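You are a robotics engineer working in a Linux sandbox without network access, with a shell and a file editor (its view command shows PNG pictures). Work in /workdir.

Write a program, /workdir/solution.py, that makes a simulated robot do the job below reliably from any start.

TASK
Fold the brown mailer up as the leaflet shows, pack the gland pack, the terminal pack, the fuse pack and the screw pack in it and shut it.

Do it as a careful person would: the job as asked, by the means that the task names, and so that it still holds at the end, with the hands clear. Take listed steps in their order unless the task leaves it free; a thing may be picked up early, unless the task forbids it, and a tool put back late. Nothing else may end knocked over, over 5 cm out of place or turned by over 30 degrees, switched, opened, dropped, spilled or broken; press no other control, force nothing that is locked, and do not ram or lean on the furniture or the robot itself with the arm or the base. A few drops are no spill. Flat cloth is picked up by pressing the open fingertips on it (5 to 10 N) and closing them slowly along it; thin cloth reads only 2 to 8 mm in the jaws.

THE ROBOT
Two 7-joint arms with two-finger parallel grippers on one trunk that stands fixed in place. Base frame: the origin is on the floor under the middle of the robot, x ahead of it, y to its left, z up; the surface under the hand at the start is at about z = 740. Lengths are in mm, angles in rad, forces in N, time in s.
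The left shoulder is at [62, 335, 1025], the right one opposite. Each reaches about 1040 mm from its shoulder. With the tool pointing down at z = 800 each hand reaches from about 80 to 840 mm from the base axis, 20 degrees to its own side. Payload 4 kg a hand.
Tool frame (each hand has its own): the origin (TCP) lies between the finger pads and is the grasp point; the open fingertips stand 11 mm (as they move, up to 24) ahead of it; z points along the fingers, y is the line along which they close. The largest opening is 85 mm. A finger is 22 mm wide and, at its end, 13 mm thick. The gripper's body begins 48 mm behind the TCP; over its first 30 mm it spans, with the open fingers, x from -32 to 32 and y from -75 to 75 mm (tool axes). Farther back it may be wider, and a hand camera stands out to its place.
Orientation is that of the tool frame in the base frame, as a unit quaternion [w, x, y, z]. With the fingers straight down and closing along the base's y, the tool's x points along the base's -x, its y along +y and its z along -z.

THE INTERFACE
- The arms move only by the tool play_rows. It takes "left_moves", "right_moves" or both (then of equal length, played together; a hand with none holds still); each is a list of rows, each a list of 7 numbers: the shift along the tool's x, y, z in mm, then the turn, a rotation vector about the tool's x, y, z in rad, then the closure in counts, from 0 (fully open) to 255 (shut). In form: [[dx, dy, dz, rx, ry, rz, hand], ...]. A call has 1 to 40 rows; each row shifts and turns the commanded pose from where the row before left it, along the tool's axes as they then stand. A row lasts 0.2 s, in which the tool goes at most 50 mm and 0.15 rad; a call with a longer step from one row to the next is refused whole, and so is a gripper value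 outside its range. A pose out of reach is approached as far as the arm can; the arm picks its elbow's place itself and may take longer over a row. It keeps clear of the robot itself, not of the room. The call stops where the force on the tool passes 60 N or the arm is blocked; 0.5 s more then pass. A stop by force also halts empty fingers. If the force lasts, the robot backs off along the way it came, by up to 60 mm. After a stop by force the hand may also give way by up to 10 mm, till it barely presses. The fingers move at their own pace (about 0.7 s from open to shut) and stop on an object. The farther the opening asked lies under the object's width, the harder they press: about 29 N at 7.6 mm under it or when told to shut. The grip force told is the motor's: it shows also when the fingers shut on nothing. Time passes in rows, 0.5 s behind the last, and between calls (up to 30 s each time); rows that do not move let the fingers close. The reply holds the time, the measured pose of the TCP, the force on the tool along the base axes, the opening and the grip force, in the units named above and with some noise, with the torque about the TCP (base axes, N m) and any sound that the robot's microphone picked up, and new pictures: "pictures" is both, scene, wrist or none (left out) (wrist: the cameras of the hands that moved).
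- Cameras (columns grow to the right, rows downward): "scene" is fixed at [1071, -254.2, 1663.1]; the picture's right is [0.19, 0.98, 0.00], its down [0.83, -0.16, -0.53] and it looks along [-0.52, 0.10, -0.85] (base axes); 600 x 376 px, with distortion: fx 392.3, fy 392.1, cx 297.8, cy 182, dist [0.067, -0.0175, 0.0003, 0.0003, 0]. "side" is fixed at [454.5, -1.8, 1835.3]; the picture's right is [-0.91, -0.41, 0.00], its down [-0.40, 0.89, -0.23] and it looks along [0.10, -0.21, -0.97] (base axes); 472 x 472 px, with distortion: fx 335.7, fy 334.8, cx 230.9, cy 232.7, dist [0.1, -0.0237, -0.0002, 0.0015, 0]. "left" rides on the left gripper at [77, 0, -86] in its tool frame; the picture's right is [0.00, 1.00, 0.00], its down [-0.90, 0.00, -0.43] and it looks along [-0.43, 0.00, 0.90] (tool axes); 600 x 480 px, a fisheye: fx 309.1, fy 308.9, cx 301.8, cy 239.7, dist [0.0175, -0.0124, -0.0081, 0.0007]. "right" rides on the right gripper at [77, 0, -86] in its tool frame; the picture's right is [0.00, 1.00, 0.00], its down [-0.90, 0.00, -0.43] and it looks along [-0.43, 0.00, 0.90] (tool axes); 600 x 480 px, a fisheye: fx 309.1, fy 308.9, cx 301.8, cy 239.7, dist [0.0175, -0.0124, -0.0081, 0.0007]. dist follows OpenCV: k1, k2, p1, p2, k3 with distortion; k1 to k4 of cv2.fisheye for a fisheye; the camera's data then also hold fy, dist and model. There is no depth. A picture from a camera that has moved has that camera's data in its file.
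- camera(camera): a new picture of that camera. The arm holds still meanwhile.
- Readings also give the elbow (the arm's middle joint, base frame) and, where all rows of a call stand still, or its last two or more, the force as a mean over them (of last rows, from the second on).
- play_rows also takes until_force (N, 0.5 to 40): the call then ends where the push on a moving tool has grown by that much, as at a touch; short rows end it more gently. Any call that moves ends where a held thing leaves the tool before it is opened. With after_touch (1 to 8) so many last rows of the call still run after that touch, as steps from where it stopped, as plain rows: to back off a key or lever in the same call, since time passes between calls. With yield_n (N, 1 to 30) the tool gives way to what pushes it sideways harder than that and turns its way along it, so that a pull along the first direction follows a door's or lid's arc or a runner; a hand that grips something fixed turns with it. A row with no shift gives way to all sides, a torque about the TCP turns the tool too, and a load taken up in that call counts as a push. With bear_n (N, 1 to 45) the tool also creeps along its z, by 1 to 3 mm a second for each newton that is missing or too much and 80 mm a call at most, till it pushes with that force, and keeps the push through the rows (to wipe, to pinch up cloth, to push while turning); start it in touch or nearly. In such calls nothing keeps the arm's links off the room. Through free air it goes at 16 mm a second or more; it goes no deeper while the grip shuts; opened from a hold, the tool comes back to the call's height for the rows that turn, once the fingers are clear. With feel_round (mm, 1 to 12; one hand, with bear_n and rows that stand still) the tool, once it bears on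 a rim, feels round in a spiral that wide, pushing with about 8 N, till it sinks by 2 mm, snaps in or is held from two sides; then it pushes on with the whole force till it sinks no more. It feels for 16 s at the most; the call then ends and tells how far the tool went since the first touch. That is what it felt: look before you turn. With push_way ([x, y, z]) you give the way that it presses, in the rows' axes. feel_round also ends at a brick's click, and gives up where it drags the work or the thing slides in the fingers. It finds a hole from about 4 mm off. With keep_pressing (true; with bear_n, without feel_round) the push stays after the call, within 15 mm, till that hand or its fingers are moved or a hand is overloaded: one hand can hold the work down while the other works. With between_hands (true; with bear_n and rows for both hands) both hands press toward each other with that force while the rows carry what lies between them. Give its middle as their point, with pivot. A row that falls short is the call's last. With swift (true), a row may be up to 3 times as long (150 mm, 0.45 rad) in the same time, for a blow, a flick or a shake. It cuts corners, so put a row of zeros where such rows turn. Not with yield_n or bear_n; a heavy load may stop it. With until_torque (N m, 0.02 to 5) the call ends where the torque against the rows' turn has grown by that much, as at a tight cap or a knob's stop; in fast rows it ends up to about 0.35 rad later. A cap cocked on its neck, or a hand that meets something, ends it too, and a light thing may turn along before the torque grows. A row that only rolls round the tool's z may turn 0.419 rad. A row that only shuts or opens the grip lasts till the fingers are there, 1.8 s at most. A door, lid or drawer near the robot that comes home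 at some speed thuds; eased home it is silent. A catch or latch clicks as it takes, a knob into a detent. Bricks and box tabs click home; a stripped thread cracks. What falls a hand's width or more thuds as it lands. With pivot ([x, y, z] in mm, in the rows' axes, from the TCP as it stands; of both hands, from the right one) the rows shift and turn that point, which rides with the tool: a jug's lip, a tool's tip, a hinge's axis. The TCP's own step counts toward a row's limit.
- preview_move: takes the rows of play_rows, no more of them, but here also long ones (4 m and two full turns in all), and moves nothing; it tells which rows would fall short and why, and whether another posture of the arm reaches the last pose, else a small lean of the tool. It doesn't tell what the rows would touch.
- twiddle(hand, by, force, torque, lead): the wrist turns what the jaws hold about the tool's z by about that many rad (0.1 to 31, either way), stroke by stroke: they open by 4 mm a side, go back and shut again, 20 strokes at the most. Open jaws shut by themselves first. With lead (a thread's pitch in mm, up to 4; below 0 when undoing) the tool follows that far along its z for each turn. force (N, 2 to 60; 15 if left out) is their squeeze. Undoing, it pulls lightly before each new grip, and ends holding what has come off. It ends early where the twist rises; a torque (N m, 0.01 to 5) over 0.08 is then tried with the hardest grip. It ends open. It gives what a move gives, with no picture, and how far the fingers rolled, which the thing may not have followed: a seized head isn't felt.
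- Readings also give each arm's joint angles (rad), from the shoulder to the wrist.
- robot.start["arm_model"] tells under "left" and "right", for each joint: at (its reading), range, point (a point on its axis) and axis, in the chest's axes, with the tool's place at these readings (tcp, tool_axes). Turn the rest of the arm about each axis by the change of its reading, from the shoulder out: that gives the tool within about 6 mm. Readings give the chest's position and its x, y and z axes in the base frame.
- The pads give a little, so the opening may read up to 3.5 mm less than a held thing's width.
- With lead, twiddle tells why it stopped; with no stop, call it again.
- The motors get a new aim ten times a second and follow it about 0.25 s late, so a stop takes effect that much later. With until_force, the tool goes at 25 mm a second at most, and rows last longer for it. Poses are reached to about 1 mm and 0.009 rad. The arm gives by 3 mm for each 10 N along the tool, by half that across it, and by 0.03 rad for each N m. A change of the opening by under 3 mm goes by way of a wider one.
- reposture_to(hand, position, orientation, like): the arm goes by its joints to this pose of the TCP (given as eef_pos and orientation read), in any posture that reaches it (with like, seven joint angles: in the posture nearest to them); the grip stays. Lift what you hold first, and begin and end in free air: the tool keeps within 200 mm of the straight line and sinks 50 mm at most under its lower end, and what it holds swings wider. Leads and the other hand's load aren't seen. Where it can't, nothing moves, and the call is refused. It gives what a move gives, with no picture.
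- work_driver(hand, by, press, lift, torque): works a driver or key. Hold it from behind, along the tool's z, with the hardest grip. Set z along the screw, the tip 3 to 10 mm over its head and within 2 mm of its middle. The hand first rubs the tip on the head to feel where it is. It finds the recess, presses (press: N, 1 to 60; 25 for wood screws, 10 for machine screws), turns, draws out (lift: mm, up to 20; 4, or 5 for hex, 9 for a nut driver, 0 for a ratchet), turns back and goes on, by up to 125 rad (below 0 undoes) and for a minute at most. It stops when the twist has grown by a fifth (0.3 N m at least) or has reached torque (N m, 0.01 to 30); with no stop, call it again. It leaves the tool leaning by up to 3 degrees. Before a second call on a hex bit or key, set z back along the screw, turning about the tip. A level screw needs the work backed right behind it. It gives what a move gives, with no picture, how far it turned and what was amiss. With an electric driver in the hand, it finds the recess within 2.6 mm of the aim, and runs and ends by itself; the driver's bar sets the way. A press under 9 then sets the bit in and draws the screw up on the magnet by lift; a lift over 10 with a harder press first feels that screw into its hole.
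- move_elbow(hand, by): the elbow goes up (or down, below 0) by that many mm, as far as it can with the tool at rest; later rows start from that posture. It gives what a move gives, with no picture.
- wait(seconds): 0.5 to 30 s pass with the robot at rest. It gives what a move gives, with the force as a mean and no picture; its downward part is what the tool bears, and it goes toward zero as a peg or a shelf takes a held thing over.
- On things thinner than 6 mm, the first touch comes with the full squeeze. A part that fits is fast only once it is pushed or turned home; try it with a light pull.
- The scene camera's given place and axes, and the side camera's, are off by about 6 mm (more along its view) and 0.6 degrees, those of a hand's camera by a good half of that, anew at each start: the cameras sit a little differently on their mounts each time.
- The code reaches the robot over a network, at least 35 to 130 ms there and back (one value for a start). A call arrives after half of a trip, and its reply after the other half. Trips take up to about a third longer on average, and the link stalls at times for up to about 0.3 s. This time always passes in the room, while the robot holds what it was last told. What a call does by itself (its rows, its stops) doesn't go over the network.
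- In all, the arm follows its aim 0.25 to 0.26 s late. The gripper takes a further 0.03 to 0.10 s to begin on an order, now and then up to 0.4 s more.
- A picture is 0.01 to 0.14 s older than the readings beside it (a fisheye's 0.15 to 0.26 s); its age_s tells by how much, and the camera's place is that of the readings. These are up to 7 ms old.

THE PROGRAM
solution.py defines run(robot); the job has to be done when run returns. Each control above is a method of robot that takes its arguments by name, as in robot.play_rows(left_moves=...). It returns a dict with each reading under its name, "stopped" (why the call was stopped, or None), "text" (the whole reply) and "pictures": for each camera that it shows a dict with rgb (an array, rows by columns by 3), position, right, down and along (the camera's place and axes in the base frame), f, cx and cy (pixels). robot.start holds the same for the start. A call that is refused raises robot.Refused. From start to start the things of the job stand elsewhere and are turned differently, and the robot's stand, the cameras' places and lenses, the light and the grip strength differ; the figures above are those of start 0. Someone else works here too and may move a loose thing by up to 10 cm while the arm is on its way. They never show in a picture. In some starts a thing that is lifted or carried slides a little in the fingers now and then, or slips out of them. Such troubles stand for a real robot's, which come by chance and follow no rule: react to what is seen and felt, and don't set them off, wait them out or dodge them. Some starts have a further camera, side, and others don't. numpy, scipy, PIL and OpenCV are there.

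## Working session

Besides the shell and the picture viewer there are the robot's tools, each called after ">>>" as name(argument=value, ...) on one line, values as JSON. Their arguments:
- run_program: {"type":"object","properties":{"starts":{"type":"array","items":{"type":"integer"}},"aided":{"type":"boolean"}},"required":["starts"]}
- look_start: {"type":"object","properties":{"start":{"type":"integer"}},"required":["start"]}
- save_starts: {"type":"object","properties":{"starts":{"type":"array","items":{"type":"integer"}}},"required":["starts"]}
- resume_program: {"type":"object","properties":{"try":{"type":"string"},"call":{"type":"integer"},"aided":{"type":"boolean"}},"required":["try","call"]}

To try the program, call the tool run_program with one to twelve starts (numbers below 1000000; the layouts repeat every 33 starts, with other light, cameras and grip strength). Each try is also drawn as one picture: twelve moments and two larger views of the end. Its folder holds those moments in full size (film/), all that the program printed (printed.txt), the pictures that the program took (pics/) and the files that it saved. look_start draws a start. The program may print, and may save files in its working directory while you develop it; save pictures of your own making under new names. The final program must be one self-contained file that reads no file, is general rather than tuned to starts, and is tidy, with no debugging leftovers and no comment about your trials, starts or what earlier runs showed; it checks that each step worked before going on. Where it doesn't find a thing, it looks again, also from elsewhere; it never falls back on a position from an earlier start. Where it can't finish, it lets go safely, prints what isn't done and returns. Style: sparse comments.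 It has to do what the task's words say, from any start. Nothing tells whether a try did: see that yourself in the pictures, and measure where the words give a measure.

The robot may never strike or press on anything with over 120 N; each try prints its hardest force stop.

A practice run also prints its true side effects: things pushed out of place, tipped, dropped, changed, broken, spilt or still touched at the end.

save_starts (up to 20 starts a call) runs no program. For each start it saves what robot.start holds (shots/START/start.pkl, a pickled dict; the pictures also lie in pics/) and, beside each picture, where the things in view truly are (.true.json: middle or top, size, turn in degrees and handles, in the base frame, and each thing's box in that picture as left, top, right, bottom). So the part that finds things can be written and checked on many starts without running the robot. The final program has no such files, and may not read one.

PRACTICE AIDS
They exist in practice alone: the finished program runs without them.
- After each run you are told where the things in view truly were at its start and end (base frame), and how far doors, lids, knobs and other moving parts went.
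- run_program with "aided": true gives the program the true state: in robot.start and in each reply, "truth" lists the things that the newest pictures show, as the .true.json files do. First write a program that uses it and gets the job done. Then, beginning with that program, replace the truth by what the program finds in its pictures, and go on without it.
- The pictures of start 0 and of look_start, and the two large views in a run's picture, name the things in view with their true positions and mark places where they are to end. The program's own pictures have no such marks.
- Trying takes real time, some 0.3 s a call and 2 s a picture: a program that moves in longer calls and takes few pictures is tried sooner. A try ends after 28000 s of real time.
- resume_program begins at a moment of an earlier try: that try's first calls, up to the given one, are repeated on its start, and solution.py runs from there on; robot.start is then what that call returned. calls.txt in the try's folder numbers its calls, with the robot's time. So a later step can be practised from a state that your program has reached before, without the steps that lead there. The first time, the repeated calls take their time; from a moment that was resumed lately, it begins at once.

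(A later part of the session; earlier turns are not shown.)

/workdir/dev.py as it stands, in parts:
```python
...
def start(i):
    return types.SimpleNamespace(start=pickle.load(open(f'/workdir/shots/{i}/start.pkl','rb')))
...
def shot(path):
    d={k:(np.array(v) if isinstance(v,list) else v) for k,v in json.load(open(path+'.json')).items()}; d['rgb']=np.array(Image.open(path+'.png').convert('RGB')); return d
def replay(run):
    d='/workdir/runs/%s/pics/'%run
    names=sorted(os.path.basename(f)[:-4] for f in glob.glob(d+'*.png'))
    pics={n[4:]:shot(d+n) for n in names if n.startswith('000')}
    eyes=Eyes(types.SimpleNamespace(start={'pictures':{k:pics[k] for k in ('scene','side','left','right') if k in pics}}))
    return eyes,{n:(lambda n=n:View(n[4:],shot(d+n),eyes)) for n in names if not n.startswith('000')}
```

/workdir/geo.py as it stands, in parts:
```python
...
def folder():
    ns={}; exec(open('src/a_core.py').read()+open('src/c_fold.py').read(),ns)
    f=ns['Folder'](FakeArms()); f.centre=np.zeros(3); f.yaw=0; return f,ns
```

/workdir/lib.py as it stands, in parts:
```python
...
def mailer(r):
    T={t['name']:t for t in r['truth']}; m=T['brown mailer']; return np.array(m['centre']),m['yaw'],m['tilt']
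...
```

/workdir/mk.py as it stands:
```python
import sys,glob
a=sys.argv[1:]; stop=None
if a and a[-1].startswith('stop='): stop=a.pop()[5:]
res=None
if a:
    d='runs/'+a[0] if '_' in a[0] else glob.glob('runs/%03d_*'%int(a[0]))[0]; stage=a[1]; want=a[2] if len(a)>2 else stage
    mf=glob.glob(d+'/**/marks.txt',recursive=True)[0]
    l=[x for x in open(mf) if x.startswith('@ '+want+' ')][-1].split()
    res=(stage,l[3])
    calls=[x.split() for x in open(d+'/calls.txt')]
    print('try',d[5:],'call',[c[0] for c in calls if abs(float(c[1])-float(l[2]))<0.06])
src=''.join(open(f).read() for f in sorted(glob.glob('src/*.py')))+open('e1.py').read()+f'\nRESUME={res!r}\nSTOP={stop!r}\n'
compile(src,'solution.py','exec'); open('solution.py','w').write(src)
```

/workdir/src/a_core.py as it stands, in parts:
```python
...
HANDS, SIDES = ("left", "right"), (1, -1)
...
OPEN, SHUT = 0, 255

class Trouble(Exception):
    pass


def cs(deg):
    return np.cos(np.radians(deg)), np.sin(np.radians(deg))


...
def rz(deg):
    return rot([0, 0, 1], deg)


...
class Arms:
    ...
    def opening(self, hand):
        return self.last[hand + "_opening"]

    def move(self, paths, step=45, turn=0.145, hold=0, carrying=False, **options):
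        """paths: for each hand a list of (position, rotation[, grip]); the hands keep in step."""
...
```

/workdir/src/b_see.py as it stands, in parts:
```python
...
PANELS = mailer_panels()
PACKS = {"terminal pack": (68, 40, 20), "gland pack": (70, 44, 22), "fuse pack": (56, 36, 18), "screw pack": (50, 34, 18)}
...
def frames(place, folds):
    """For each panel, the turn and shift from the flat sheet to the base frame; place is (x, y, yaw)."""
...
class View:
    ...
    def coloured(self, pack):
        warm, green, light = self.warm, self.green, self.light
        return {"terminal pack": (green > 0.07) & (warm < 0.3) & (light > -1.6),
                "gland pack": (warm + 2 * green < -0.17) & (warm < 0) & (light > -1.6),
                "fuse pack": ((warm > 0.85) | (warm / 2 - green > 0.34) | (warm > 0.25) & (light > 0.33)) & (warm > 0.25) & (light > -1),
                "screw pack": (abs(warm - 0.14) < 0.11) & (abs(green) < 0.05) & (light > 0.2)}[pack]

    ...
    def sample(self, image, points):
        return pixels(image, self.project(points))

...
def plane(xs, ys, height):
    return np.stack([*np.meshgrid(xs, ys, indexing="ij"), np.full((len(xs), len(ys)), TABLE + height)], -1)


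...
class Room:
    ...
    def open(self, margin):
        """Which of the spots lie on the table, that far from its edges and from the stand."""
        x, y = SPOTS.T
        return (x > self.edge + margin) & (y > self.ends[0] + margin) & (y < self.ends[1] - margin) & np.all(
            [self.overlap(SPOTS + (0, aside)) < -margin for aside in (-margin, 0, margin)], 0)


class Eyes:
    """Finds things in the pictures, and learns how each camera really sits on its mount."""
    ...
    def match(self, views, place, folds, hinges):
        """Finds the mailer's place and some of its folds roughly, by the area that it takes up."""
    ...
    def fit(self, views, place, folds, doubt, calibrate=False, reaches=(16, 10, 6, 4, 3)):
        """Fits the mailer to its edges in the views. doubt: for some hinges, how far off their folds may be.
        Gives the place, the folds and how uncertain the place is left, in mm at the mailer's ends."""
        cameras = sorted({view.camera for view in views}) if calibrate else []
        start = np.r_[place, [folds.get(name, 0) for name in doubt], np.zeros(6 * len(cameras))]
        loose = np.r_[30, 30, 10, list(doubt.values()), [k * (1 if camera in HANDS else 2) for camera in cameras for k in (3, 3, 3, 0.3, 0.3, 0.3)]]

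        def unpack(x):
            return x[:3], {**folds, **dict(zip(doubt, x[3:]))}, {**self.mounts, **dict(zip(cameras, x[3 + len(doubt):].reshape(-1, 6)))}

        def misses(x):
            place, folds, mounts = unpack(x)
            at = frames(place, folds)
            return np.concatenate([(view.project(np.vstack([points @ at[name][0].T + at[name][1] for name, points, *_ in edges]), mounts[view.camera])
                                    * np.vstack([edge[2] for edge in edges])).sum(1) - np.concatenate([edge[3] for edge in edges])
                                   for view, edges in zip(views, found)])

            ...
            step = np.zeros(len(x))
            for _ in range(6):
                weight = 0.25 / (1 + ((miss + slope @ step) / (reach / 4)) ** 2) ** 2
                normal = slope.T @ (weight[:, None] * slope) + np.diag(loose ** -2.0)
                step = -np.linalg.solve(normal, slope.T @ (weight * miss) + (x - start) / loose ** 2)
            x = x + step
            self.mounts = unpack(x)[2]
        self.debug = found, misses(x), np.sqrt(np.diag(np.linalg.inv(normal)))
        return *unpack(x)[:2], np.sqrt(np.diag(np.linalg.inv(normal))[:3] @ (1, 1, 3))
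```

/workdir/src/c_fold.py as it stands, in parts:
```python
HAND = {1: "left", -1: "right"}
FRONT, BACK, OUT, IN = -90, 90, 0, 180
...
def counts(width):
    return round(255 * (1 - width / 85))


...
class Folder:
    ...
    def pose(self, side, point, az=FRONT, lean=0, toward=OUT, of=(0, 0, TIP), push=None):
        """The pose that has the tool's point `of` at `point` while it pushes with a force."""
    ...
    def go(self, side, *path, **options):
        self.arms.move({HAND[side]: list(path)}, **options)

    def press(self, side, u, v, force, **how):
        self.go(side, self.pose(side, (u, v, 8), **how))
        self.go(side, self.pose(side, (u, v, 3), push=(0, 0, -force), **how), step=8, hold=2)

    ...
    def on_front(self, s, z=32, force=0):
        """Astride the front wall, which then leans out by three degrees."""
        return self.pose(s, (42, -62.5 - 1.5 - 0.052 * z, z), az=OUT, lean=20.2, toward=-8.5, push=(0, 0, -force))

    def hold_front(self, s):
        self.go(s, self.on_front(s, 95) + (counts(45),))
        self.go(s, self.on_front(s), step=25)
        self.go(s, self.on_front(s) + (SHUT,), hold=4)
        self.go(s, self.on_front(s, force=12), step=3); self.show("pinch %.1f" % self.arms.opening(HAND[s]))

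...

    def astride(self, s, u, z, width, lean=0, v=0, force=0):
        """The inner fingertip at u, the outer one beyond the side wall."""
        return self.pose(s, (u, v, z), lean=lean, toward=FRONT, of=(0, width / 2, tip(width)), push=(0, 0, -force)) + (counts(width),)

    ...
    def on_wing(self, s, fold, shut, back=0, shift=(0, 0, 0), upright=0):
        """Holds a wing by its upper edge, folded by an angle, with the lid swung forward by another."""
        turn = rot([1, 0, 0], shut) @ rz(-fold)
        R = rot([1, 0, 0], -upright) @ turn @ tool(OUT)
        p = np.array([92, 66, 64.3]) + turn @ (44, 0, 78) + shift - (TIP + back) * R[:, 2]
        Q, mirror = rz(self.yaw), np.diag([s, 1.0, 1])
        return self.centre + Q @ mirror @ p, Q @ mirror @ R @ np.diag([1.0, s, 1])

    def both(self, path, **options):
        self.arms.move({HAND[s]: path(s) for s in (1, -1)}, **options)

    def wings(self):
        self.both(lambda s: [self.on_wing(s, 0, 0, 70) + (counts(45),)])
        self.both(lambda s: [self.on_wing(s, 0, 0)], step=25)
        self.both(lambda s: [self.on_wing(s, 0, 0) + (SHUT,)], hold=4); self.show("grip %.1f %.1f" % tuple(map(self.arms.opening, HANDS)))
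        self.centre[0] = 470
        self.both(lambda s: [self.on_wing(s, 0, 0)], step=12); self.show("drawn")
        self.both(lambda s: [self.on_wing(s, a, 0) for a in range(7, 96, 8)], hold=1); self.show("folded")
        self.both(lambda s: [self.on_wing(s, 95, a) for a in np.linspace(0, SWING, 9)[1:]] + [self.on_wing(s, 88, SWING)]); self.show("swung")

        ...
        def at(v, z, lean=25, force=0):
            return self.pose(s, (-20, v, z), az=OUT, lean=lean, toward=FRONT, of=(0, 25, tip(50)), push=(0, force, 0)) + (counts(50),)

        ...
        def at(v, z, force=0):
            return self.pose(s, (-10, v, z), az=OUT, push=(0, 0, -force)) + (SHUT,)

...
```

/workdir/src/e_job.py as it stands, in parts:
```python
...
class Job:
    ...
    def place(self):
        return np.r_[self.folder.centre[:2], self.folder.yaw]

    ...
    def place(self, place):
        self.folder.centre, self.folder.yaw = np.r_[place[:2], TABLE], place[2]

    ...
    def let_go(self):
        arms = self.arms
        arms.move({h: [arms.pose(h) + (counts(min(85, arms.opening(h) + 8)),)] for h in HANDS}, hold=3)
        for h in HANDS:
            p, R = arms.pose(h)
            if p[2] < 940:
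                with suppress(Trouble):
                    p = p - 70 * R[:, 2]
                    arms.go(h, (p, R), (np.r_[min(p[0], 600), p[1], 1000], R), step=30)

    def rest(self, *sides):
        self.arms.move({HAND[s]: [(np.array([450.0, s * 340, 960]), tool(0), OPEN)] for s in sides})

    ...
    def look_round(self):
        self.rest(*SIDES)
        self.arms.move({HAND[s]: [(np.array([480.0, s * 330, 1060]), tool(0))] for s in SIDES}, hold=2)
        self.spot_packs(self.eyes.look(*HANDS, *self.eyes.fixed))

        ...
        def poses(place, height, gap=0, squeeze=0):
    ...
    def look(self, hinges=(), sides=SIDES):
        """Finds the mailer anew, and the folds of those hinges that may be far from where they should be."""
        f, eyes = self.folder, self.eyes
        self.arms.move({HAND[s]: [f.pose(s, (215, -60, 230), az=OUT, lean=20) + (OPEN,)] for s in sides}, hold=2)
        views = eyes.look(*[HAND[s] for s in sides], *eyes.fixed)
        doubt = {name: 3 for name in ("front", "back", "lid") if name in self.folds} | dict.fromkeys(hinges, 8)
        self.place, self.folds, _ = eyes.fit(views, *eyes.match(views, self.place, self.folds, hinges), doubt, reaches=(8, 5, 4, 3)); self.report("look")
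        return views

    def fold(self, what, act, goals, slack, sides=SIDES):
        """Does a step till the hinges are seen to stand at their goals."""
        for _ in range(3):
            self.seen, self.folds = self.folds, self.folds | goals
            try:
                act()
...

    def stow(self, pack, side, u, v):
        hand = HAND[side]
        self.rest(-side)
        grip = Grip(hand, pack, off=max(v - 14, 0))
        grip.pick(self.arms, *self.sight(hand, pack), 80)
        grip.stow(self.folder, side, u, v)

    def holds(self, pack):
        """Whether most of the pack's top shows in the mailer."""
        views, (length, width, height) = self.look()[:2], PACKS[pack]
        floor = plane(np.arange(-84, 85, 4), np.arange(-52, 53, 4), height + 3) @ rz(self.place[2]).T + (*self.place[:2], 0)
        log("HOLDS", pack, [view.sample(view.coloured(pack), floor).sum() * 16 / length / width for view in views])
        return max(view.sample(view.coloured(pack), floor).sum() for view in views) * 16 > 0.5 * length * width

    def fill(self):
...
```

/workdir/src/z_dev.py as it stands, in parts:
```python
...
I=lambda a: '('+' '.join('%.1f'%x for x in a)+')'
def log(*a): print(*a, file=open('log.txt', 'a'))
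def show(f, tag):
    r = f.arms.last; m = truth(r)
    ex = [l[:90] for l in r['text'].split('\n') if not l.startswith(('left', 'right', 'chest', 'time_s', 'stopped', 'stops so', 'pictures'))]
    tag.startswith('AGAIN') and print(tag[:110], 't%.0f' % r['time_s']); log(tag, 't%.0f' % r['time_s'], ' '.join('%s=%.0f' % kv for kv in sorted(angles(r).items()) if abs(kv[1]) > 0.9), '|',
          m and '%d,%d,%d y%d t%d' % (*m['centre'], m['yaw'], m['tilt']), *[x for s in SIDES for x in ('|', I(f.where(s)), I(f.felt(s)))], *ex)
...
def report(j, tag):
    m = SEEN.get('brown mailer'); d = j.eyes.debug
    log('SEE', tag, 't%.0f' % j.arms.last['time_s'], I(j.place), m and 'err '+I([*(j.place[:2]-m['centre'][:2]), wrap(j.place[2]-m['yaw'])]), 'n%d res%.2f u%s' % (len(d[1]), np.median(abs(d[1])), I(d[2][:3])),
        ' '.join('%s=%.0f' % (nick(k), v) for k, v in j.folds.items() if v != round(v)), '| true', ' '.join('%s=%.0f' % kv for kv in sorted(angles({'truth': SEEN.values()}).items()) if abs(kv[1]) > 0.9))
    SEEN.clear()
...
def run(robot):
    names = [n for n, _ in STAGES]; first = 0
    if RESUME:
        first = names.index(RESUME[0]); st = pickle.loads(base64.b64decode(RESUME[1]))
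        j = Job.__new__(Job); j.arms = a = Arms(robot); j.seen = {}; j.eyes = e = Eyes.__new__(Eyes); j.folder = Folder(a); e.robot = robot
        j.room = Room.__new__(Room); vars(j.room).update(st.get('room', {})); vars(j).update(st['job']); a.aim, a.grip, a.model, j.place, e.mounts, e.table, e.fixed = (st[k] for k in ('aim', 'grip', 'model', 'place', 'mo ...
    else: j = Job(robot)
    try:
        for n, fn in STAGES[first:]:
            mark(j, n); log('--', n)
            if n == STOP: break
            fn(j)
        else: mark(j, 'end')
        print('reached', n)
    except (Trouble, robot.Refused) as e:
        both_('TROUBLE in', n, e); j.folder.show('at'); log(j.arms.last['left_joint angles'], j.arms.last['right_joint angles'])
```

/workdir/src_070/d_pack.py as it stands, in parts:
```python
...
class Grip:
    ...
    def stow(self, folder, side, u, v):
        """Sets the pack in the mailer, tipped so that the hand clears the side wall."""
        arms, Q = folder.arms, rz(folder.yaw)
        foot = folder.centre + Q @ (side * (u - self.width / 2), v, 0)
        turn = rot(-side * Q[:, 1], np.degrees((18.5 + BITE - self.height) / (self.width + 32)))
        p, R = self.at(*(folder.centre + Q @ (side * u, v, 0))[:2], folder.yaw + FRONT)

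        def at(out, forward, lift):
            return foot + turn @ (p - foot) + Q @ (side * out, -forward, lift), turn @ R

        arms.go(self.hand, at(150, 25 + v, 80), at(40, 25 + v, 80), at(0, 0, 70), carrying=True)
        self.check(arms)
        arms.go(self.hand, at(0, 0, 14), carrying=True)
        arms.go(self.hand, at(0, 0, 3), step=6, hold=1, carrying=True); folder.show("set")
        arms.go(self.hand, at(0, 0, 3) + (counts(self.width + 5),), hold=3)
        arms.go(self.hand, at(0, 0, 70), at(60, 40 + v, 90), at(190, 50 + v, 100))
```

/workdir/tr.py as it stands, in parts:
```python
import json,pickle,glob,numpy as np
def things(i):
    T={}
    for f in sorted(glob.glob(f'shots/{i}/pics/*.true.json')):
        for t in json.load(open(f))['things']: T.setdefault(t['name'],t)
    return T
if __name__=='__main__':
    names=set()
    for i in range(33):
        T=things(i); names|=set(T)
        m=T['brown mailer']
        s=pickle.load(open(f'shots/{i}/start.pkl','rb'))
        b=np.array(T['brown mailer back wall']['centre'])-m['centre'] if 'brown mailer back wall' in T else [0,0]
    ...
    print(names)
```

```bash
cd /workdir && python3 - <<'E'
def sub(f,a,b,n=1):
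    s=open(f).read(); assert s.count(a)>=1,(f,a); open(f,'w').write(s.replace(a,b) if n==0 else s.replace(a,b,n))
A,C,J,B,D='src/a_core.py','src/c_fold.py','src/e_job.py','src/b_see.py','src/d_pack.py'
sub(B,'''Gives the place, the folds and how uncertain the place is left, in mm at the mailer's ends."""''','''Gives the place, the folds and the number of edge points that agree."""''')
sub(B,'''np.sqrt(np.diag(np.linalg.inv(normal))[:3] @ (1, 1, 3))''','''np.count_nonzero(abs(misses(x)) < 1.5)''')
sub(A,'''class Trouble(Exception):
    pass
''','''class Trouble(Exception):
    """A step went wrong, and may be tried again."""


class Lost(Exception):
    """The mailer is in no state to go on with."""
''')
sub(J,'''        self.arms.move({HAND[s]: [f.pose(s, (215, -60, 230), az=OUT, lean=20) + (OPEN,)] for s in sides}, hold=2)
        views = eyes.look(*[HAND[s] for s in sides], *eyes.fixed)
        doubt = {name: 3 for name in ("front", "back", "lid") if name in self.folds} | dict.fromkeys(hinges, 8)
        self.place, self.folds, _ = eyes.fit(views, *eyes.match(views, self.place, self.folds, hinges), doubt, reaches=(8, 5, 4, 3)); self.report("look")
        return views
''','''        doubt = {name: 3 for name in ("front", "back", "lid") if name in self.folds} | dict.fromkeys(hinges, 8)
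        for post in ((215, -60, 230), (270, -90, 290)):
            self.arms.move({HAND[s]: [f.pose(s, post, az=OUT, lean=20) + (OPEN,)] for s in sides}, hold=2)
            views = eyes.look(*[HAND[s] for s in sides], *eyes.fixed)
            self.place, self.folds, agreeing = eyes.fit(views, *eyes.match(views, self.place, self.folds, hinges), doubt, reaches=(8, 5, 4, 3)); self.report("look")
            if agreeing > 260:
                return views
        raise Lost("the mailer doesn't lie as it should")
''')
sub(J,'''    def stow(self, pack, side, u, v):
        hand = HAND[side]
''','''    def make_room(self, pack, side):
        """Keeps the mailer in the middle, unless the hand needs that room to pick up a pack."""
        y = side * np.clip(side * self.packs[pack][1] - 250, -160, 0)
        if abs(y - self.place[1]) > 25:
            self.rest(side)
            self.folder.drag(-side, y)
            self.look()

    def stow(self, pack, side, u, v):
        hand = HAND[side]
        self.make_room(pack, side)
''')
sub(J,'''        log("HOLDS", pack, [view.sample(view.coloured(pack), floor).sum() * 16 / length / width for view in views])
        return max(view.sample(view.coloured(pack), floor).sum() for view in views) * 16 > 0.5 * length * width
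''','''        log("HOLDS", pack, I([view.sample(view.coloured(pack), floor).sum() * 16 / length / width for view in views]))
        if max(view.sample(view.coloured(pack), floor).sum() for view in views) * 16 > 0.5 * length * width:
            return True
        self.look_round()
        return np.all(abs((self.packs[pack] - self.place[:2]) @ rz(self.place[2])[:2, :2]) < (90, 55))
''')
sub(J,'''"""Whether most of the pack's top shows in the mailer."""''','''"""Whether the pack shows in the mailer; if not, it is looked for."""''')
sub(C,'''    def astride(self''','''    def drag(self, s, y):
        """Slides the mailer sideways by its front wall."""
        self.go(s, self.on_front(s, 110) + (counts(45),))
        self.go(s, self.on_front(s, 42), step=25)
        self.pinch({s: self.on_front(s, 42)})
        self.centre[1] = y
        self.go(s, self.on_front(s, 42), step=12, hold=1); self.show("dragged")
        self.go(s, self.on_front(s, 42) + (counts(35),), hold=2)
        self.go(s, self.on_front(s, 110))

    def astride(self''')
sub(C,'''        self.go(s, self.on_front(s) + (SHUT,), hold=4)
''','''        self.pinch({s: self.on_front(s)})
''')
sub(C,'''        self.both(lambda s: [self.on_wing(s, 0, 0) + (SHUT,)], hold=4); self.show("grip %.1f %.1f" % tuple(map(self.arms.opening, HANDS)))
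        self.centre[0] = 470
''','''        self.pinch({s: self.on_wing(s, 0, 0) for s in SIDES}); self.show("grip")
        self.centre[:2] = 470, 0
''')
sub(C,'''    def press(self, side''','''    def pinch(self, poses):
        self.arms.move({HAND[s]: [pose + (SHUT,)] for s, pose in poses.items()}, hold=4)
        if not all(1.4 < self.arms.opening(HAND[s]) < 5.5 for s in poses):
            raise Trouble("the fingers missed the card")

    def press(self, side''')
sub(D,'''        arms.go(self.hand, at(0, 0, 14), carrying=True)
        arms.go(self.hand, at(0, 0, 3), step=6, hold=1, carrying=True)''','''        arms.go(self.hand, at(0, 0, 50), carrying=True)
        arms.go(self.hand, at(0, 0, 3), step=5, hold=1, carrying=True, until_force=12)''')
sub('src/z_dev.py',"except (Trouble, robot.Refused)","except (Trouble, Lost, robot.Refused)")
E
python3 mk.py 071_start10 fill; grep -n "^2[89][0-9] \|^3[01][0-9] " runs/071_start10/calls.txt | awk '$2>490 && $2<516' ; cp -r src src_071
```

```text
try 071_start10 call ['257']
280:280 505.2 s camera
281:281 505.3 s camera
282:282 505.4 s camera
283:283 505.5 s camera
284:284 509.5 s play_rows
285:285 512.9 s play_rows
286:286 513.0 s camera
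287:287 515.6 s play_rows
```

```bash
cd /workdir && python3 - <<'E'
f='src/z_dev.py'; s=open(f).read()
s=s.replace("    else: j = Job(robot)","""        for h in HANDS:
            if np.linalg.norm(a.aim[h][0] - a.pose(h)[0]) > 40: a.aim[h], a.grip[h] = a.pose(h), counts(min(85, a.opening(h)))
    else: j = Job(robot)""")
open(f,'w').write(s)
E
python3 mk.py 071_start10 fill
```

```text
try 071_start10 call ['257']
```

>>> resume_program(try="071_start10", call=283, aided=true)

```text
start 10: the program ran to its end; ended at 848 s after 220 calls; force stops 0; side effects: none; picture: runs/072_start10/film.png
truly, at the start (base frame, mm): brown mailer middle [531.0, 24.0, 741.0], turned -125.0 degrees; gland pack middle [375.0, 332.0, 751.0], turned -137.0 degrees; brown mailer inside top [535.0, 21.0, 743.0], turned -125.0 degrees; terminal pack middle [415.0, -233.0, 750.0], turned 164.0 degrees; fuse pack middle [391.0, 203.0, 749.0], turned 92.0 degrees; screw pack middle [544.0, -428.0, 749.0], turned 12.0 degrees; brown mailer left front ear middle [527.0, 183.0, 741.0], turned to -0.0 degrees (shut 90.0, open 0.0); brown mailer left outer wall middle [608.0, 135.0, 741.0], turned to 0.0 degrees (shut 90.0, open 0.0); brown mailer front wall middle [453.0, 78.0, 741.0], turned to 0.0 degrees (shut 90.0, open 0.0); brown mailer left wall top middle [628.0, 164.0, 741.0], turned to 0.0 degrees (shut 90.0, open 0.0); brown mailer left inner wall middle [647.0, 192.0, 741.0], turned to 0.0 degrees (shut 90.0, open 0.0); brown mailer left back ear middle [682.0, 76.0, 741.0], turned to 0.0 degrees (shut 90.0, open 0.0); brown mailer back wall middle [610.0, -31.0, 741.0], turned to -0.0 degrees (shut 90.0, open 0.0); brown mailer right inner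 wall middle [416.0, -145.0, 741.0], turned to 0.0 degrees (shut 90.0, open 0.0); brown mailer right wall top middle [435.0, -116.0, 741.0], turned to 0.0 degrees (shut 90.0, open 0.0); brown mailer right front ear middle [381.0, -29.0, 741.0], turned to -0.0 degrees (shut 90.0, open 0.0)
truly, at the end (base frame, mm): brown mailer left wall top middle [468.0, -99.0, 804.0], turned to 92.1 degrees (shut 90.0, open 0.0); brown mailer right wall top middle [467.0, 102.0, 805.0], turned to 87.5 degrees (shut 90.0, open 0.0); brown mailer left lid wing middle [465.0, -91.0, 781.0], turned to 88.9 degrees (shut 90.0, open 0.0); brown mailer left outer wall middle [468.0, -102.0, 773.0], turned to 89.6 degrees (shut 90.0, open 0.0); brown mailer right lid wing middle [464.0, 94.0, 781.0], turned to 89.0 degrees (shut 90.0, open 0.0); brown mailer right outer wall middle [467.0, 105.0, 773.0], turned to 89.6 degrees (shut 90.0, open 0.0); brown mailer left inner wall middle [468.0, -95.0, 773.0], turned to 87.4 degrees (shut 90.0, open 0.0); brown mailer right inner wall middle [467.0, 98.0, 774.0], turned to 91.8 degrees (shut 90.0, open 0.0); brown mailer lid middle [463.0, 1.0, 805.0], turned to 92.4 degrees (shut 90.0, open 0.0); brown mailer tuck flap middle [527.0, 2.0, 777.0], turned to 87.1 degrees (shut 90.0, open 0.0); brown mailer front wall middle [531.0, 2.0, 773.0], turned to 91.1 degrees (shut 90.0, open 0.0); brown mailer back wall middle [402.0, 1.0, 773.0], turned to 87.2 degrees (shut 90.0, open 0.0)
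truly, parts that move: brown mailer left front ear turns from 90 (shut) to 0 (open) degrees: -0 at the start, -32 to 160.8 on the way, 90 at the end; brown mailer left outer wall turns from 90 (shut) to 0 (open) degrees: 0 at the start, -0.1 to 90.5 on the way, 89.6 at the end; brown mailer front wall turns from 90 (shut) to 0 (open) degrees: 0 at the start, 0 to 148 on the way, 91.1 at the end; brown mailer left wall top turns from 90 (shut) to 0 (open) degrees: 0 at the start, -0.5 to 98.3 on the way, 92.1 at the end; brown mailer left inner wall turns from 90 (shut) to 0 (open) degrees: 0 at the start, 0 to 109.2 on the way, 87.4 at the end; brown mailer left back ear turns from 90 (shut) to 0 (open) degrees: 0 at the start, -42.9 to 158.5 on the way, 90 at the end; brown mailer back wall turns from 90 (shut) to 0 (open) degrees: -0 at the start, -0 to 151.6 on the way, 87.2 at the end; brown mailer right inner wall turns from 90 (shut) to 0 (open) degrees: 0 at the start, 0 to 110 on the way, 91.8 at the end
AGAIN stopped in row 12 (left hand): the held thing left the tool; the commanded pose is now the measured one t621
AGAIN stopped in row 10 (left hand): the held thing left the tool; the commanded pose is now the measured one t649
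reached shut
```

```bash
cd /workdir; sed -n '/-- fill/,/-- wings/p' runs/072_start10/log.txt | cut -c1-330 | sed 's/F=8. lFE.*| true/| true/; s/[lr][FB]E=[0-9]* //g; s/[lr][IO]W=[0-9]* //g; s/[lr]WT=[0-9]* //g; s/; the commanded pose is now the measured one//'
```

```text
-- fill
SPOT [ 650. -455.] [525. 155.] [505. 480.] [ 535. -485.]
dragged t519 B=86 F=87 L=2 | 503,-96,742 y91 t0 | (435.6 51.7 196.2) (0.3 0.5 0.5) | (41.4 -65.2 43.7) (0.6 0.0 0.3)
SEE look t525 (502.0 -95.1 91.1) err (-1.0 0.9 0.1) n1098 res0.27 u(0.3 0.2 0.1) | true rLW=1 rWT=88
PACK g t532 (523.7 145.5 93.0) err (-0.3 0.5 0.0) score 0.91 misfit 0.03
set t544 B=86 F=87 L=2 rLW=1 | 503,-96,741 y91 t0 | (41.1 12.0 10.1) (1.0 1.5 4.4) | (243.5 57.3 196.0) (0.6 0.5 0.1)
SEE look t552 (501.9 -95.1 91.1) err (-1.1 0.9 0.1) n1112 res0.27 u(0.3 0.2 0.1) | true rLW=1 rWT=88
HOLDS gland pack (0.6 1.2)
dragged t565 B=86 F=87 L=2 rLW=1 | 501,-2,742 y90 t0 | (40.8 -66.2 42.6) (-0.4 0.1 -0.5) | (338.5 59.5 195.9) (-0.2 -0.5 0.2)
SEE look t571 (500.7 -1.0 90.4) err (-0.3 1.0 0.4) n1115 res0.26 u(0.3 0.2 0.1) | true rLW=1 rWT=88
PACK s t579 (534.5 -484.2 0.0) err (-0.5 1.8 0.0) score 0.84 misfit 0.03
set t595 B=86 F=87 L=2 | 502,-6,741 y90 t0 | (342.6 48.6 197.4) (0.1 0.3 -0.6) | (44.2 14.3 10.1) (-0.7 -0.7 1.6)
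SEE look t602 (500.6 -7.5 89.9) err (-0.4 0.5 -0.1) n1077 res0.26 u(0.3 0.2 0.1) | true rLW=1 rWT=88
HOLDS screw pack (1.0 0.8)
PACK f t610 (501.0 484.3 0.0) err (-1.0 -0.7 0.0) score 0.81 misfit 0.16
AGAIN stopped in row 12 (left hand): the held thing left the tool t621 B=86 F=87 L=2 rLW=1 | 501,-8,741 y90 t0 | (223.7 -22.5 83.3) (-1.7 1.2 0.1) | (333.8 52.4 196.3) (1.0 0.4 0.4) heard: thud
SEE look t629 (500.6 -7.4 90.0) err (-0.4 0.6 -0.0) n1079 res0.27 u(0.3 0.2 0.1) | true rLW=1 rWT=88
HOLDS fuse pack (0.1 0.3)
SPOT [ 650. -455.] [520. 340.]
PACK f t639 (515.5 333.7 44.4) err (-0.5 -0.3 0.4) score 0.85 misfit 0.14
AGAIN stopped in row 10 (left hand): the held thing left the tool t649 B=86 F=87 L=2 rLW=1 | 501,-8,741 y90 t0 | (42.1 -20.1 73.2) (0.2 0.8 -0.3) | (333.4 51.2 196.8) (-0.4 0.0 0.4)
SEE look t657 (500.6 -7.5 90.0) err (-0.4 0.5 -0.0) n1094 res0.26 u(0.3 0.2 0.1) | true rLW=1 rWT=88
HOLDS fuse pack (0.2 0.2)
SPOT [ 650. -455.] [525. 200.]
dragged t673 B=86 F=87 L=2 | 499,-52,742 y91 t0 | (389.0 51.2 196.7) (-0.5 0.3 -0.1) | (42.2 -65.2 41.9) (-0.6 -0.2 0.3)
SEE look t678 (498.6 -51.0 90.8) err (-0.4 1.0 -0.2) n1062 res0.27 u(0.3 0.2 0.1) | true rLW=1 rWT=88
PACK f t686 (525.8 190.7 89.4) err (-0.2 -0.3 -0.6) score 0.83 misfit 0.12
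set t699 B=86 F=87 L=2 | 499,-52,741 y91 t0 | (44.6 -22.1 14.1) (0.6 1.4 7.4) | (288.2 52.5 196.7) (-0.1 1.3 -0.1)
SEE look t707 (498.6 -50.8 90.8) err (-0.4 1.2 -0.2) n1089 res0.27 u(0.3 0.2 0.1) | true rLW=1 rWT=88
HOLDS fuse pack (0.6 1.7)
dragged t719 B=86 F=87 L=2 rLW=1 | 498,-1,741 y90 t0 | (40.9 -65.6 41.7) (-0.1 0.1 -0.3) | (339.3 53.7 195.2) (0.4 -0.6 0.3)
SEE look t724 (497.0 -0.0 90.4) err (-1.0 1.0 0.4) n1088 res0.26 u(0.3 0.2 0.1) | true rLW=1 rWT=88
PACK t t731 (652.2 -458.1 0.0) err (-0.8 0.9 0.0) score 0.84 misfit 0.04
set t747 B=86 F=87 L=2 | 498,-1,741 y90 t0 | (341.4 44.6 195.5) (0.3 0.4 0.1) | (42.0 -24.3 9.1) (1.0 1.6 7.0)
SEE look t757 (497.1 -0.2 90.4) err (-0.9 0.8 0.4) n1081 res0.25 u(0.3 0.2 0.1) | true rLW=1 rWT=88
HOLDS terminal pack (1.1 0.7)
-- wings
```

```bash
cd /workdir && cp -r src src_072; ls -d runs/06[2-8]*; for r in runs/063* runs/064*; do echo "== $r"; grep -v "^SEE\|^ROOM\|^SPOT" $r/log.txt | cut -c1-170 | tail -22; done
```

```text
runs/062_start2
runs/062_start27
runs/062_start30
runs/063_start27
runs/064_start27
runs/065_start27
runs/066_start17
runs/066_start2
runs/066_start6
runs/067_start17
runs/067_start23
runs/067_start30
runs/067_start6
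runs/068_start0
runs/068_start1
runs/068_start15
runs/068_start19
runs/068_start24
runs/068_start28
runs/068_start3
runs/068_start8
== runs/063_start27
-- test
TROUBLE in test stopped in row 4 (left hand): the arm was blocked (hand on something outside); the commanded pose is now the measured one
at t151 L=2 | 453,-63,742 y-90 t0 | (4.6 253.5 18.0) (-1.4 -25.1 3.0) | (5.1 -80.4 5.9) (-10.0 17.3 53.5)
[0.442, 1.045, 0.0, 1.134, -0.449, 0.623, -0.093] [-0.002, 0.782, -0.641, 2.349, -0.461, -0.208, 0.049]
== runs/064_start27
-- test
```

```bash
cd /workdir && python3 - <<'E'
from tr import things
import numpy as np
from dev import *
import matplotlib
matplotlib.use('Agg')
import matplotlib.pyplot as plt
fig,ax=plt.subplots(3,3,figsize=(13,13))
for a,i in zip(ax.ravel(),(1,2,6,17,18,23,27,28,30)):
    T=things(i); m=T['brown mailer']; l=T.get('leaflet')
    print(i,m['centre'],m['yaw'],l and (l['centre'],l['yaw'],l.get('size')))
    for n,(R,p) in frames((*m['centre'][:2],m['yaw']),{}).items():
        P=np.array(PANELS[n][3]); P=np.c_[P,0*P[:,0]]@R.T+p; a.fill(-P[:,1],P[:,0],fc='tan',ec='k',lw=.5)
    if l:
        P=np.array([(-.5,-.5,0),(.5,-.5,0),(.5,.5,0),(-.5,.5,0)])*l['size']@rz(l['yaw']).T+l['centre']; a.fill(-P[:,1],P[:,0],fc='none',ec='r')
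    for k in PACKS:
        if k in T: a.plot(-T[k]['centre'][1],T[k]['centre'][0],'bs')
    for s in (335,-335): a.add_patch(plt.Circle((s,62),720,fill=False,ec='g',lw=.5))
    a.set_xlim(-500,500); a.set_ylim(150,1150); a.set_aspect(1); a.set_title(str(i))
plt.tight_layout(); plt.savefig('v/a.png',dpi=85)
E
```

```text
Traceback (most recent call last):
  File "<stdin>", line 4, in <module>
ModuleNotFoundError: No module named 'matplotlib'
```

```bash
cd /workdir && cat tr.py; cat > t17.py <<'E'
from tr import things
from dev import *
W=np.full((1260,1260,3),255,np.uint8)
for k,i in enumerate((1,2,6,17,18,23,27,28,30)):
    T=things(i); m=T['brown mailer']; l=T.get('leaflet')
    print(i,m['centre'],m['yaw'],l and (l['centre'],l['yaw'],l.get('size')))
    im=np.full((420,420,3),255,np.uint8); px=lambda P:np.int32(np.c_[500-P[:,1],1150-P[:,0]]*.42)
    for n,(R,p) in frames((*m['centre'][:2],m['yaw']),{}).items():
        P=np.array(PANELS[n][3]); P=np.c_[P,0*P[:,0]]@R.T+p; cv2.fillPoly(im,[px(P)],(210,180,140)); cv2.polylines(im,[px(P)],1,(0,0,0))
    if l:
        P=np.array([(-.5,-.5,0),(.5,-.5,0),(.5,.5,0),(-.5,.5,0)])*l['size']@rz(l['yaw']).T+l['centre']; cv2.polylines(im,[px(P)],1,(255,0,0))
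    for q in PACKS:
        if q in T: cv2.circle(im,tuple(px(np.array([T[q]['centre']]))[0]),8,(0,0,255),-1)
    for s in (335,-335): cv2.circle(im,tuple(px(np.array([(62,s)]))[0]),int(720*.42),(0,160,0))
    cv2.putText(im,str(i),(10,25),0,.8,(0,0,0),2); cv2.rectangle(im,(0,0),(419,419),(0,0,0)); W[k//3*420:k//3*420+420,k%3*420:k%3*420+420]=im
Image.fromarray(W).save('v/a.png')
E
python3 t17.py; for r in runs/064* runs/065* runs/066_start2 runs/067_start23; do echo "== $r"; cat $r/printed.txt | cut -c1-150 | tail -12;  grep "^push\|^TROUBLE" $r/log.txt | cut -c1-170 | tail -14; done
```

```text
import json,pickle,glob,numpy as np
def things(i):
    T={}
    for f in sorted(glob.glob(f'shots/{i}/pics/*.true.json')):
        for t in json.load(open(f))['things']: T.setdefault(t['name'],t)
    return T
if __name__=='__main__':
    names=set()
    for i in range(33):
        T=things(i); names|=set(T)
        m=T['brown mailer']
        s=pickle.load(open(f'shots/{i}/start.pkl','rb'))
        b=np.array(T['brown mailer back wall']['centre'])-m['centre'] if 'brown mailer back wall' in T else [0,0]
        print(i,m['centre'],m['size'],m['yaw'],'lid dir %.0f'%np.degrees(np.arctan2(b[1],b[0])),[ (n[0],T[n]['centre'][:2],T[n]['size'],T[n]['yaw']) if n in T else None for n in ['gland pack','terminal pack','fuse pack','screw pack']][:4], list(s['pictures']), s['chest position'])
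    print(names)
1 [579.0, -134.0, 742.0] 13.0 None
2 [541.0, -36.0, 743.0] -50.0 None
6 [611.0, 115.0, 743.0] -126.0 None
17 [562.0, -2.0, 742.0] -53.0 None
18 [500.0, -7.0, 742.0] 18.0 None
23 [520.0, -58.0, 742.0] -71.0 None
27 [547.0, -57.0, 743.0] -90.0 None
28 [580.0, -213.0, 741.0] -112.0 None
30 [580.0, -104.0, 742.0] -107.0 None
== runs/064_start27
Traceback (most recent call last):
  File "solution.py", line 1058, in run
    else: mark(j, 'end')
          ~~~~^^^^^^^^^^
  File "solution.py", line 1045, in mark
    print('@', name, a.last['time_s'], base64.b64encode(pickle.dumps(st)).decode(), file=open('marks.txt', 'a'))
                                                        ~~~~~~~~~~~~^^^^
_pickle.PicklingError: Can't pickle <class '<run_path>.Room'>: import of module '<run_path>' failed
== runs/065_start27
reached test
== runs/066_start2
[554.9 -40.1 315. ] 16.153713728515186
[520.4 -30.7 313.9] 4.520191064269284
F20 [551.0, -69.0] -42.0 H -4 (1.9 6.5 37.9) P 25 (-1.9 -0.1 1.4)
F35 [551.0, -70.0] -42.0 H -5 (8.4 6.6 35.9) P 32 (-5.6 -0.3 2.5)
F45 [551.0, -71.0] -41.0 H -7 (12.4 5.2 36.4) P 35 (-7.0 -0.2 4.2)
F45 [550.0, -72.0] -41.0 H -9 (11.0 3.7 37.1) P 46 (-5.3 -0.0 3.7)
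F45 [548.0, -75.0] -43.0 H -10 (9.9 2.2 36.5) P 57 (-6.2 0.4 5.8)
[586.5 -63.6 311.4] 21.77096053810351
reached test2
== runs/067_start23
53.74373086334538
[681.  -73.  289.6] 44.852259966217275
reached test
push -35 at -37 (-5.8 1.1 2.5) (-1.6 6.8 39.4) ([520.0, -47.0, 743.0], -71.0)
push -23 at -30 (-15.6 -0.9 4.1) (6.4 0.8 28.0) ([524.0, -47.0, 742.0], -71.0)
push -14 at -25 (-25.1 -2.1 7.6) (12.9 0.2 27.0) ([529.0, -47.0, 742.0], -70.0)
push -7 at -20 (-27.7 -2.4 9.6) (14.0 -0.2 29.5) ([533.0, -47.0, 742.0], -70.0)
push -1 at -14 (-27.5 -0.9 9.1) (14.5 0.7 28.3) ([539.0, -47.0, 742.0], -70.0)
push 5 at -8 (-27.2 -1.8 10.4) (13.5 -0.6 26.0) ([545.0, -47.0, 742.0], -70.0)
push 11 at -2 (-27.2 -0.2 8.4) (11.6 3.6 37.6) ([550.0, -46.0, 742.0], -70.0)
push 17 at 4 (-30.5 -1.2 11.2) (14.6 1.3 33.5) ([555.0, -46.0, 742.0], -70.0)
push 23 at 8 (-32.2 -0.8 10.7) (15.6 0.9 30.8) ([559.0, -46.0, 742.0], -70.0)
push 27 at 12 (-33.1 -0.9 11.0) (16.0 0.7 32.8) ([562.0, -47.0, 742.0], -70.0)
push 32 at 16 (-34.8 -2.0 11.5) (17.8 -0.4 33.7) ([567.0, -46.0, 742.0], -70.0)
push 36 at 22 (-29.8 -1.8 11.2) (15.3 -0.9 28.1) ([572.0, -46.0, 742.0], -70.0)
push 41 at 30 (-24.6 -0.6 9.7) (11.2 -0.5 26.2) ([578.0, -46.0, 742.0], -70.0)
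push 48 at 48 (-0.1 -0.2 -0.5) (10.6 2.9 32.0) ([602.0, -48.0, 742.0], -71.0)
```

View /workdir/v/a.png

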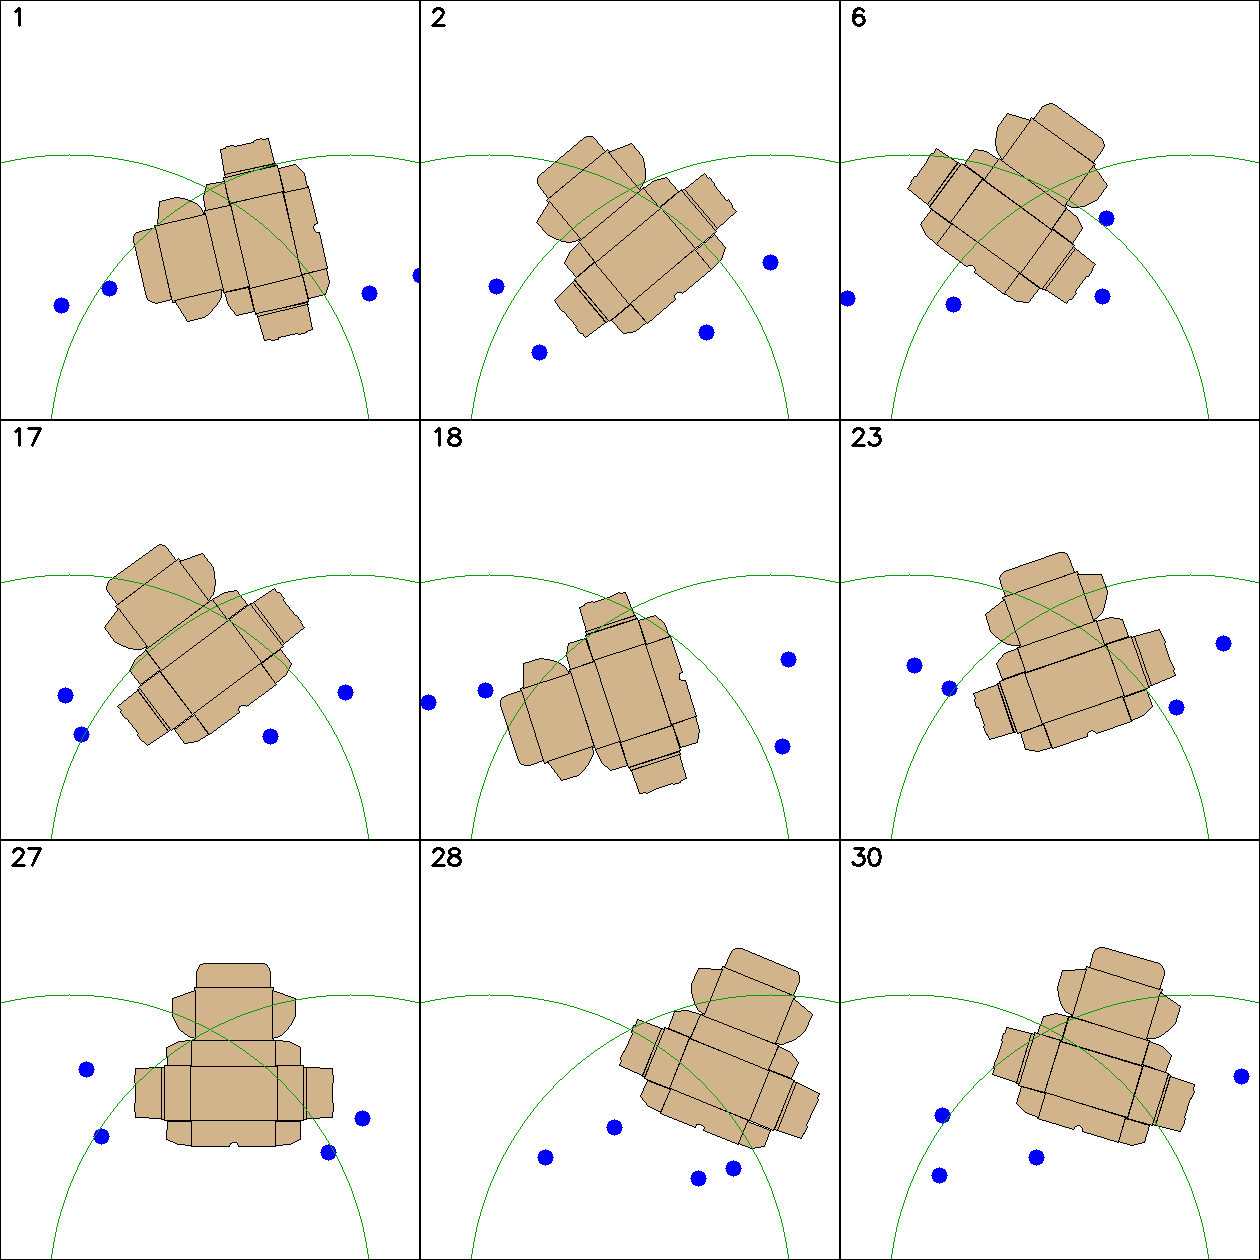

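```bash
cd /workdir && cat > t18.py <<'E'
from dev import *
W=[]
for i in (1,2,6,17,18,23,27,28,30):
    e=Eyes(start(i)); v=[x for x in e.first if x.camera=='side'] or [x for x in e.first if x.camera=='scene']; v=v[0]
    P=plane(np.arange(1100,260,-2),np.arange(420,-420,-2),2)
    im=np.uint8(np.dstack([v.sample(v.shot['rgb'][...,c],P) for c in range(3)])); cv2.putText(im,'%d %s'%(i,v.camera),(10,25),0,.7,(255,255,0),2); W.append(im)
Image.fromarray(np.vstack([np.hstack(W[k:k+3]) for k in (0,3,6)])).save('v/a.png')
E
python3 t18.py; ls runs/06[3-8]*/pics | grep -c png; cat runs/065_start27/log.txt | cut -c1-200 | tail; cat runs/064_start27/log.txt | cut -c1-200 | tail; ls runs/064_start27 runs/065_start27
```

```text
568
-- test
-- test
SEE survey t126 (445.5 -62.0 269.5) err (-3.5 1.0 -1.5) n920 res1.87 u(0.3 0.4 0.1)  | true 
ROOM 345 [-690  615] 690 64.0
SPOT [ 490. -470.] [605. 290.] [440. 255.] [ 605. -455.]
SEE survey t172 (452.7 -61.2 270.4) err (-6.3 0.8 -0.6) n884 res1.82 u(0.3 0.4 0.1)  | true 
ROOM 345 [-690  620] 695 65.0
SPOT [ 490. -470.] [600. 285.] [440. 250.] [ 600. -455.]
runs/064_start27:
calls.txt
film
film.png
log.txt
marks.txt
pics
printed.txt
solution.py

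runs/065_start27:
calls.txt
film
film.png
log.txt
marks.txt
pics
printed.txt
solution.py
```

View /workdir/v/a.png

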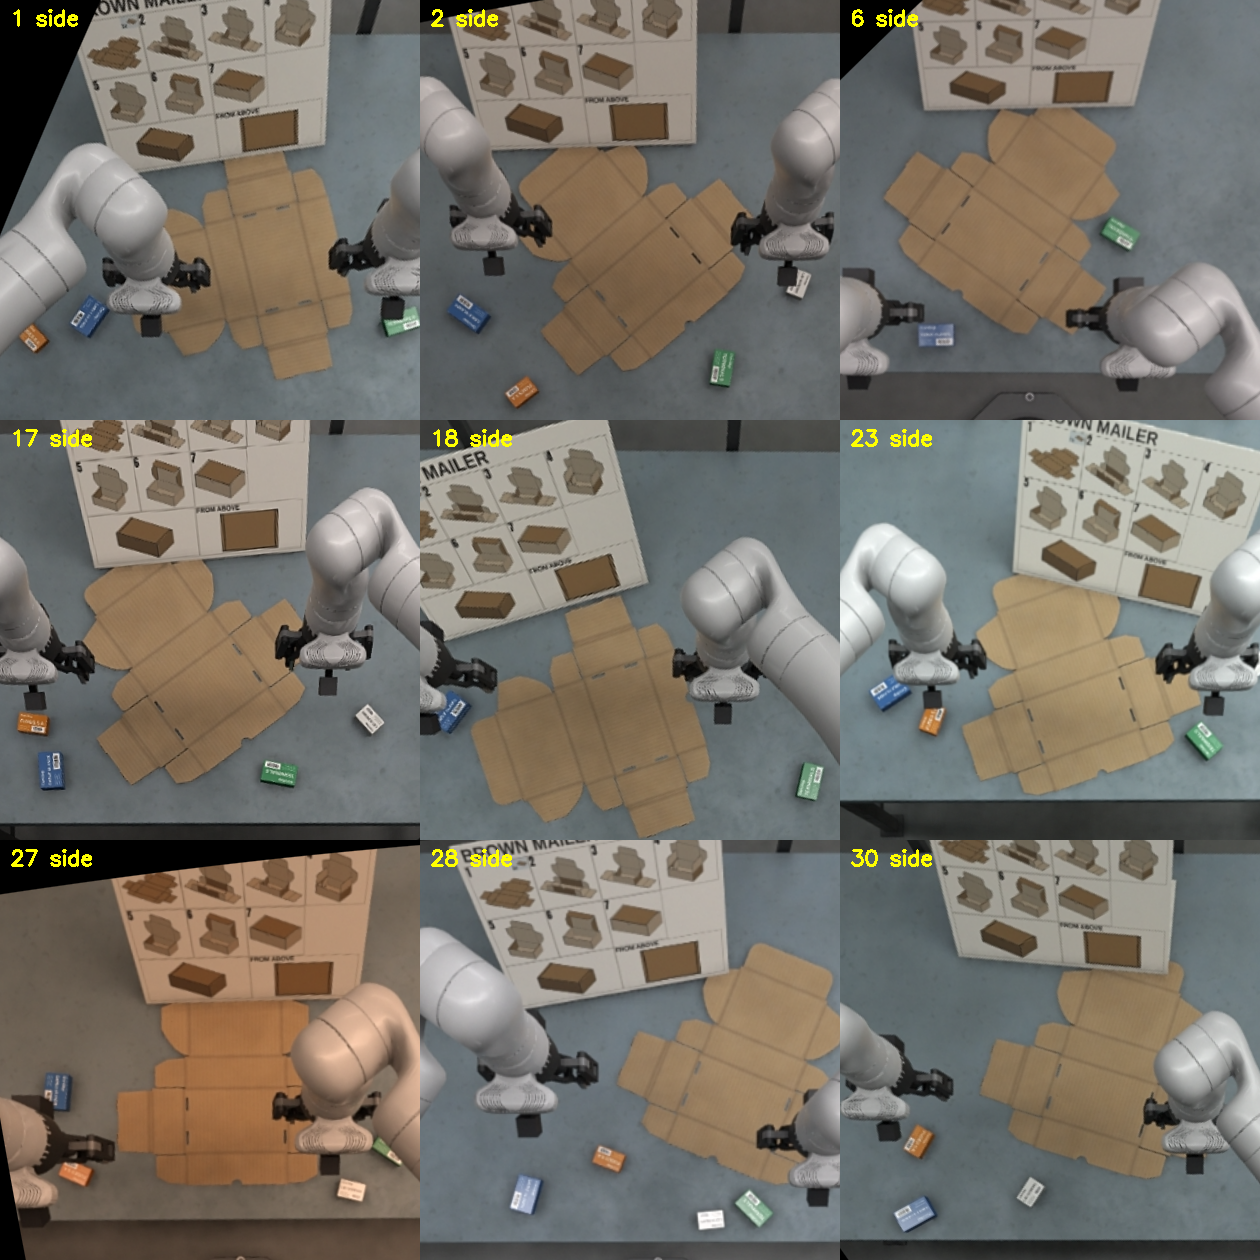

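```bash
cd /workdir && cat > t19.py <<'E'
from dev import *
import sys
W=[]
for run in sys.argv[1:]:
    e,P=replay(run); cam='side' if any('side' in n for n in P) else 'scene'
    N=[n for n in P if cam in n]; V=[[v for v in e.first if v.camera==cam][0]]+[P[N[k]]() for k in (0,len(N)//2,-1)]
    row=[]
    for v in V:
        G=plane(np.arange(1050,350,-2),np.arange(350,-350,-2),2)
        im=np.uint8(np.dstack([v.sample(v.shot['rgb'][...,c],G) for c in range(3)])); cv2.putText(im,run,(10,25),0,.6,(255,255,0),2); row.append(im)
    W.append(np.hstack(row))
Image.fromarray(np.vstack(W)).save('v/a.png')
E
python3 t19.py 066_start2 066_start6 066_start17 068_start28; for r in 066_start6 066_start17; do cut -c1-120 runs/$r/printed.txt; done
```

```text
[584.2  87.7 241.6] 28.866167949415967
[551.4  72.5 249.1] 44.35104415570686
TROUBLE in test2 stopped in row 14 (right hand): the force on the tool passed its limit at 60 N (the readings are from a
[531.2   6.3 307.4] 40.388248419931415
[507.   25.7 309.7] 39.44155761509455
F20 [562.0, 24.0] -47.0 H -3 (3.5 4.8 38.4) P 29 (0.1 0.0 -0.0)
F35 [561.0, 24.0] -46.0 H -5 (9.2 6.6 37.7) P 37 (-0.1 -0.1 -0.2)
F45 [559.0, 23.0] -46.0 H -8 (10.7 7.4 39.1) P 41 (0.0 -0.0 -0.0)
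F45 [559.0, 23.0] -45.0 H -10 (8.5 6.3 39.5) P 50 (-2.7 -0.6 3.7)
F45 [560.0, 22.0] -45.0 H -10 (7.9 6.4 39.1) P 59 (-12.4 -4.2 10.4)
[684.5 -16.7 323.1] 36.4355736832631
reached test2
```

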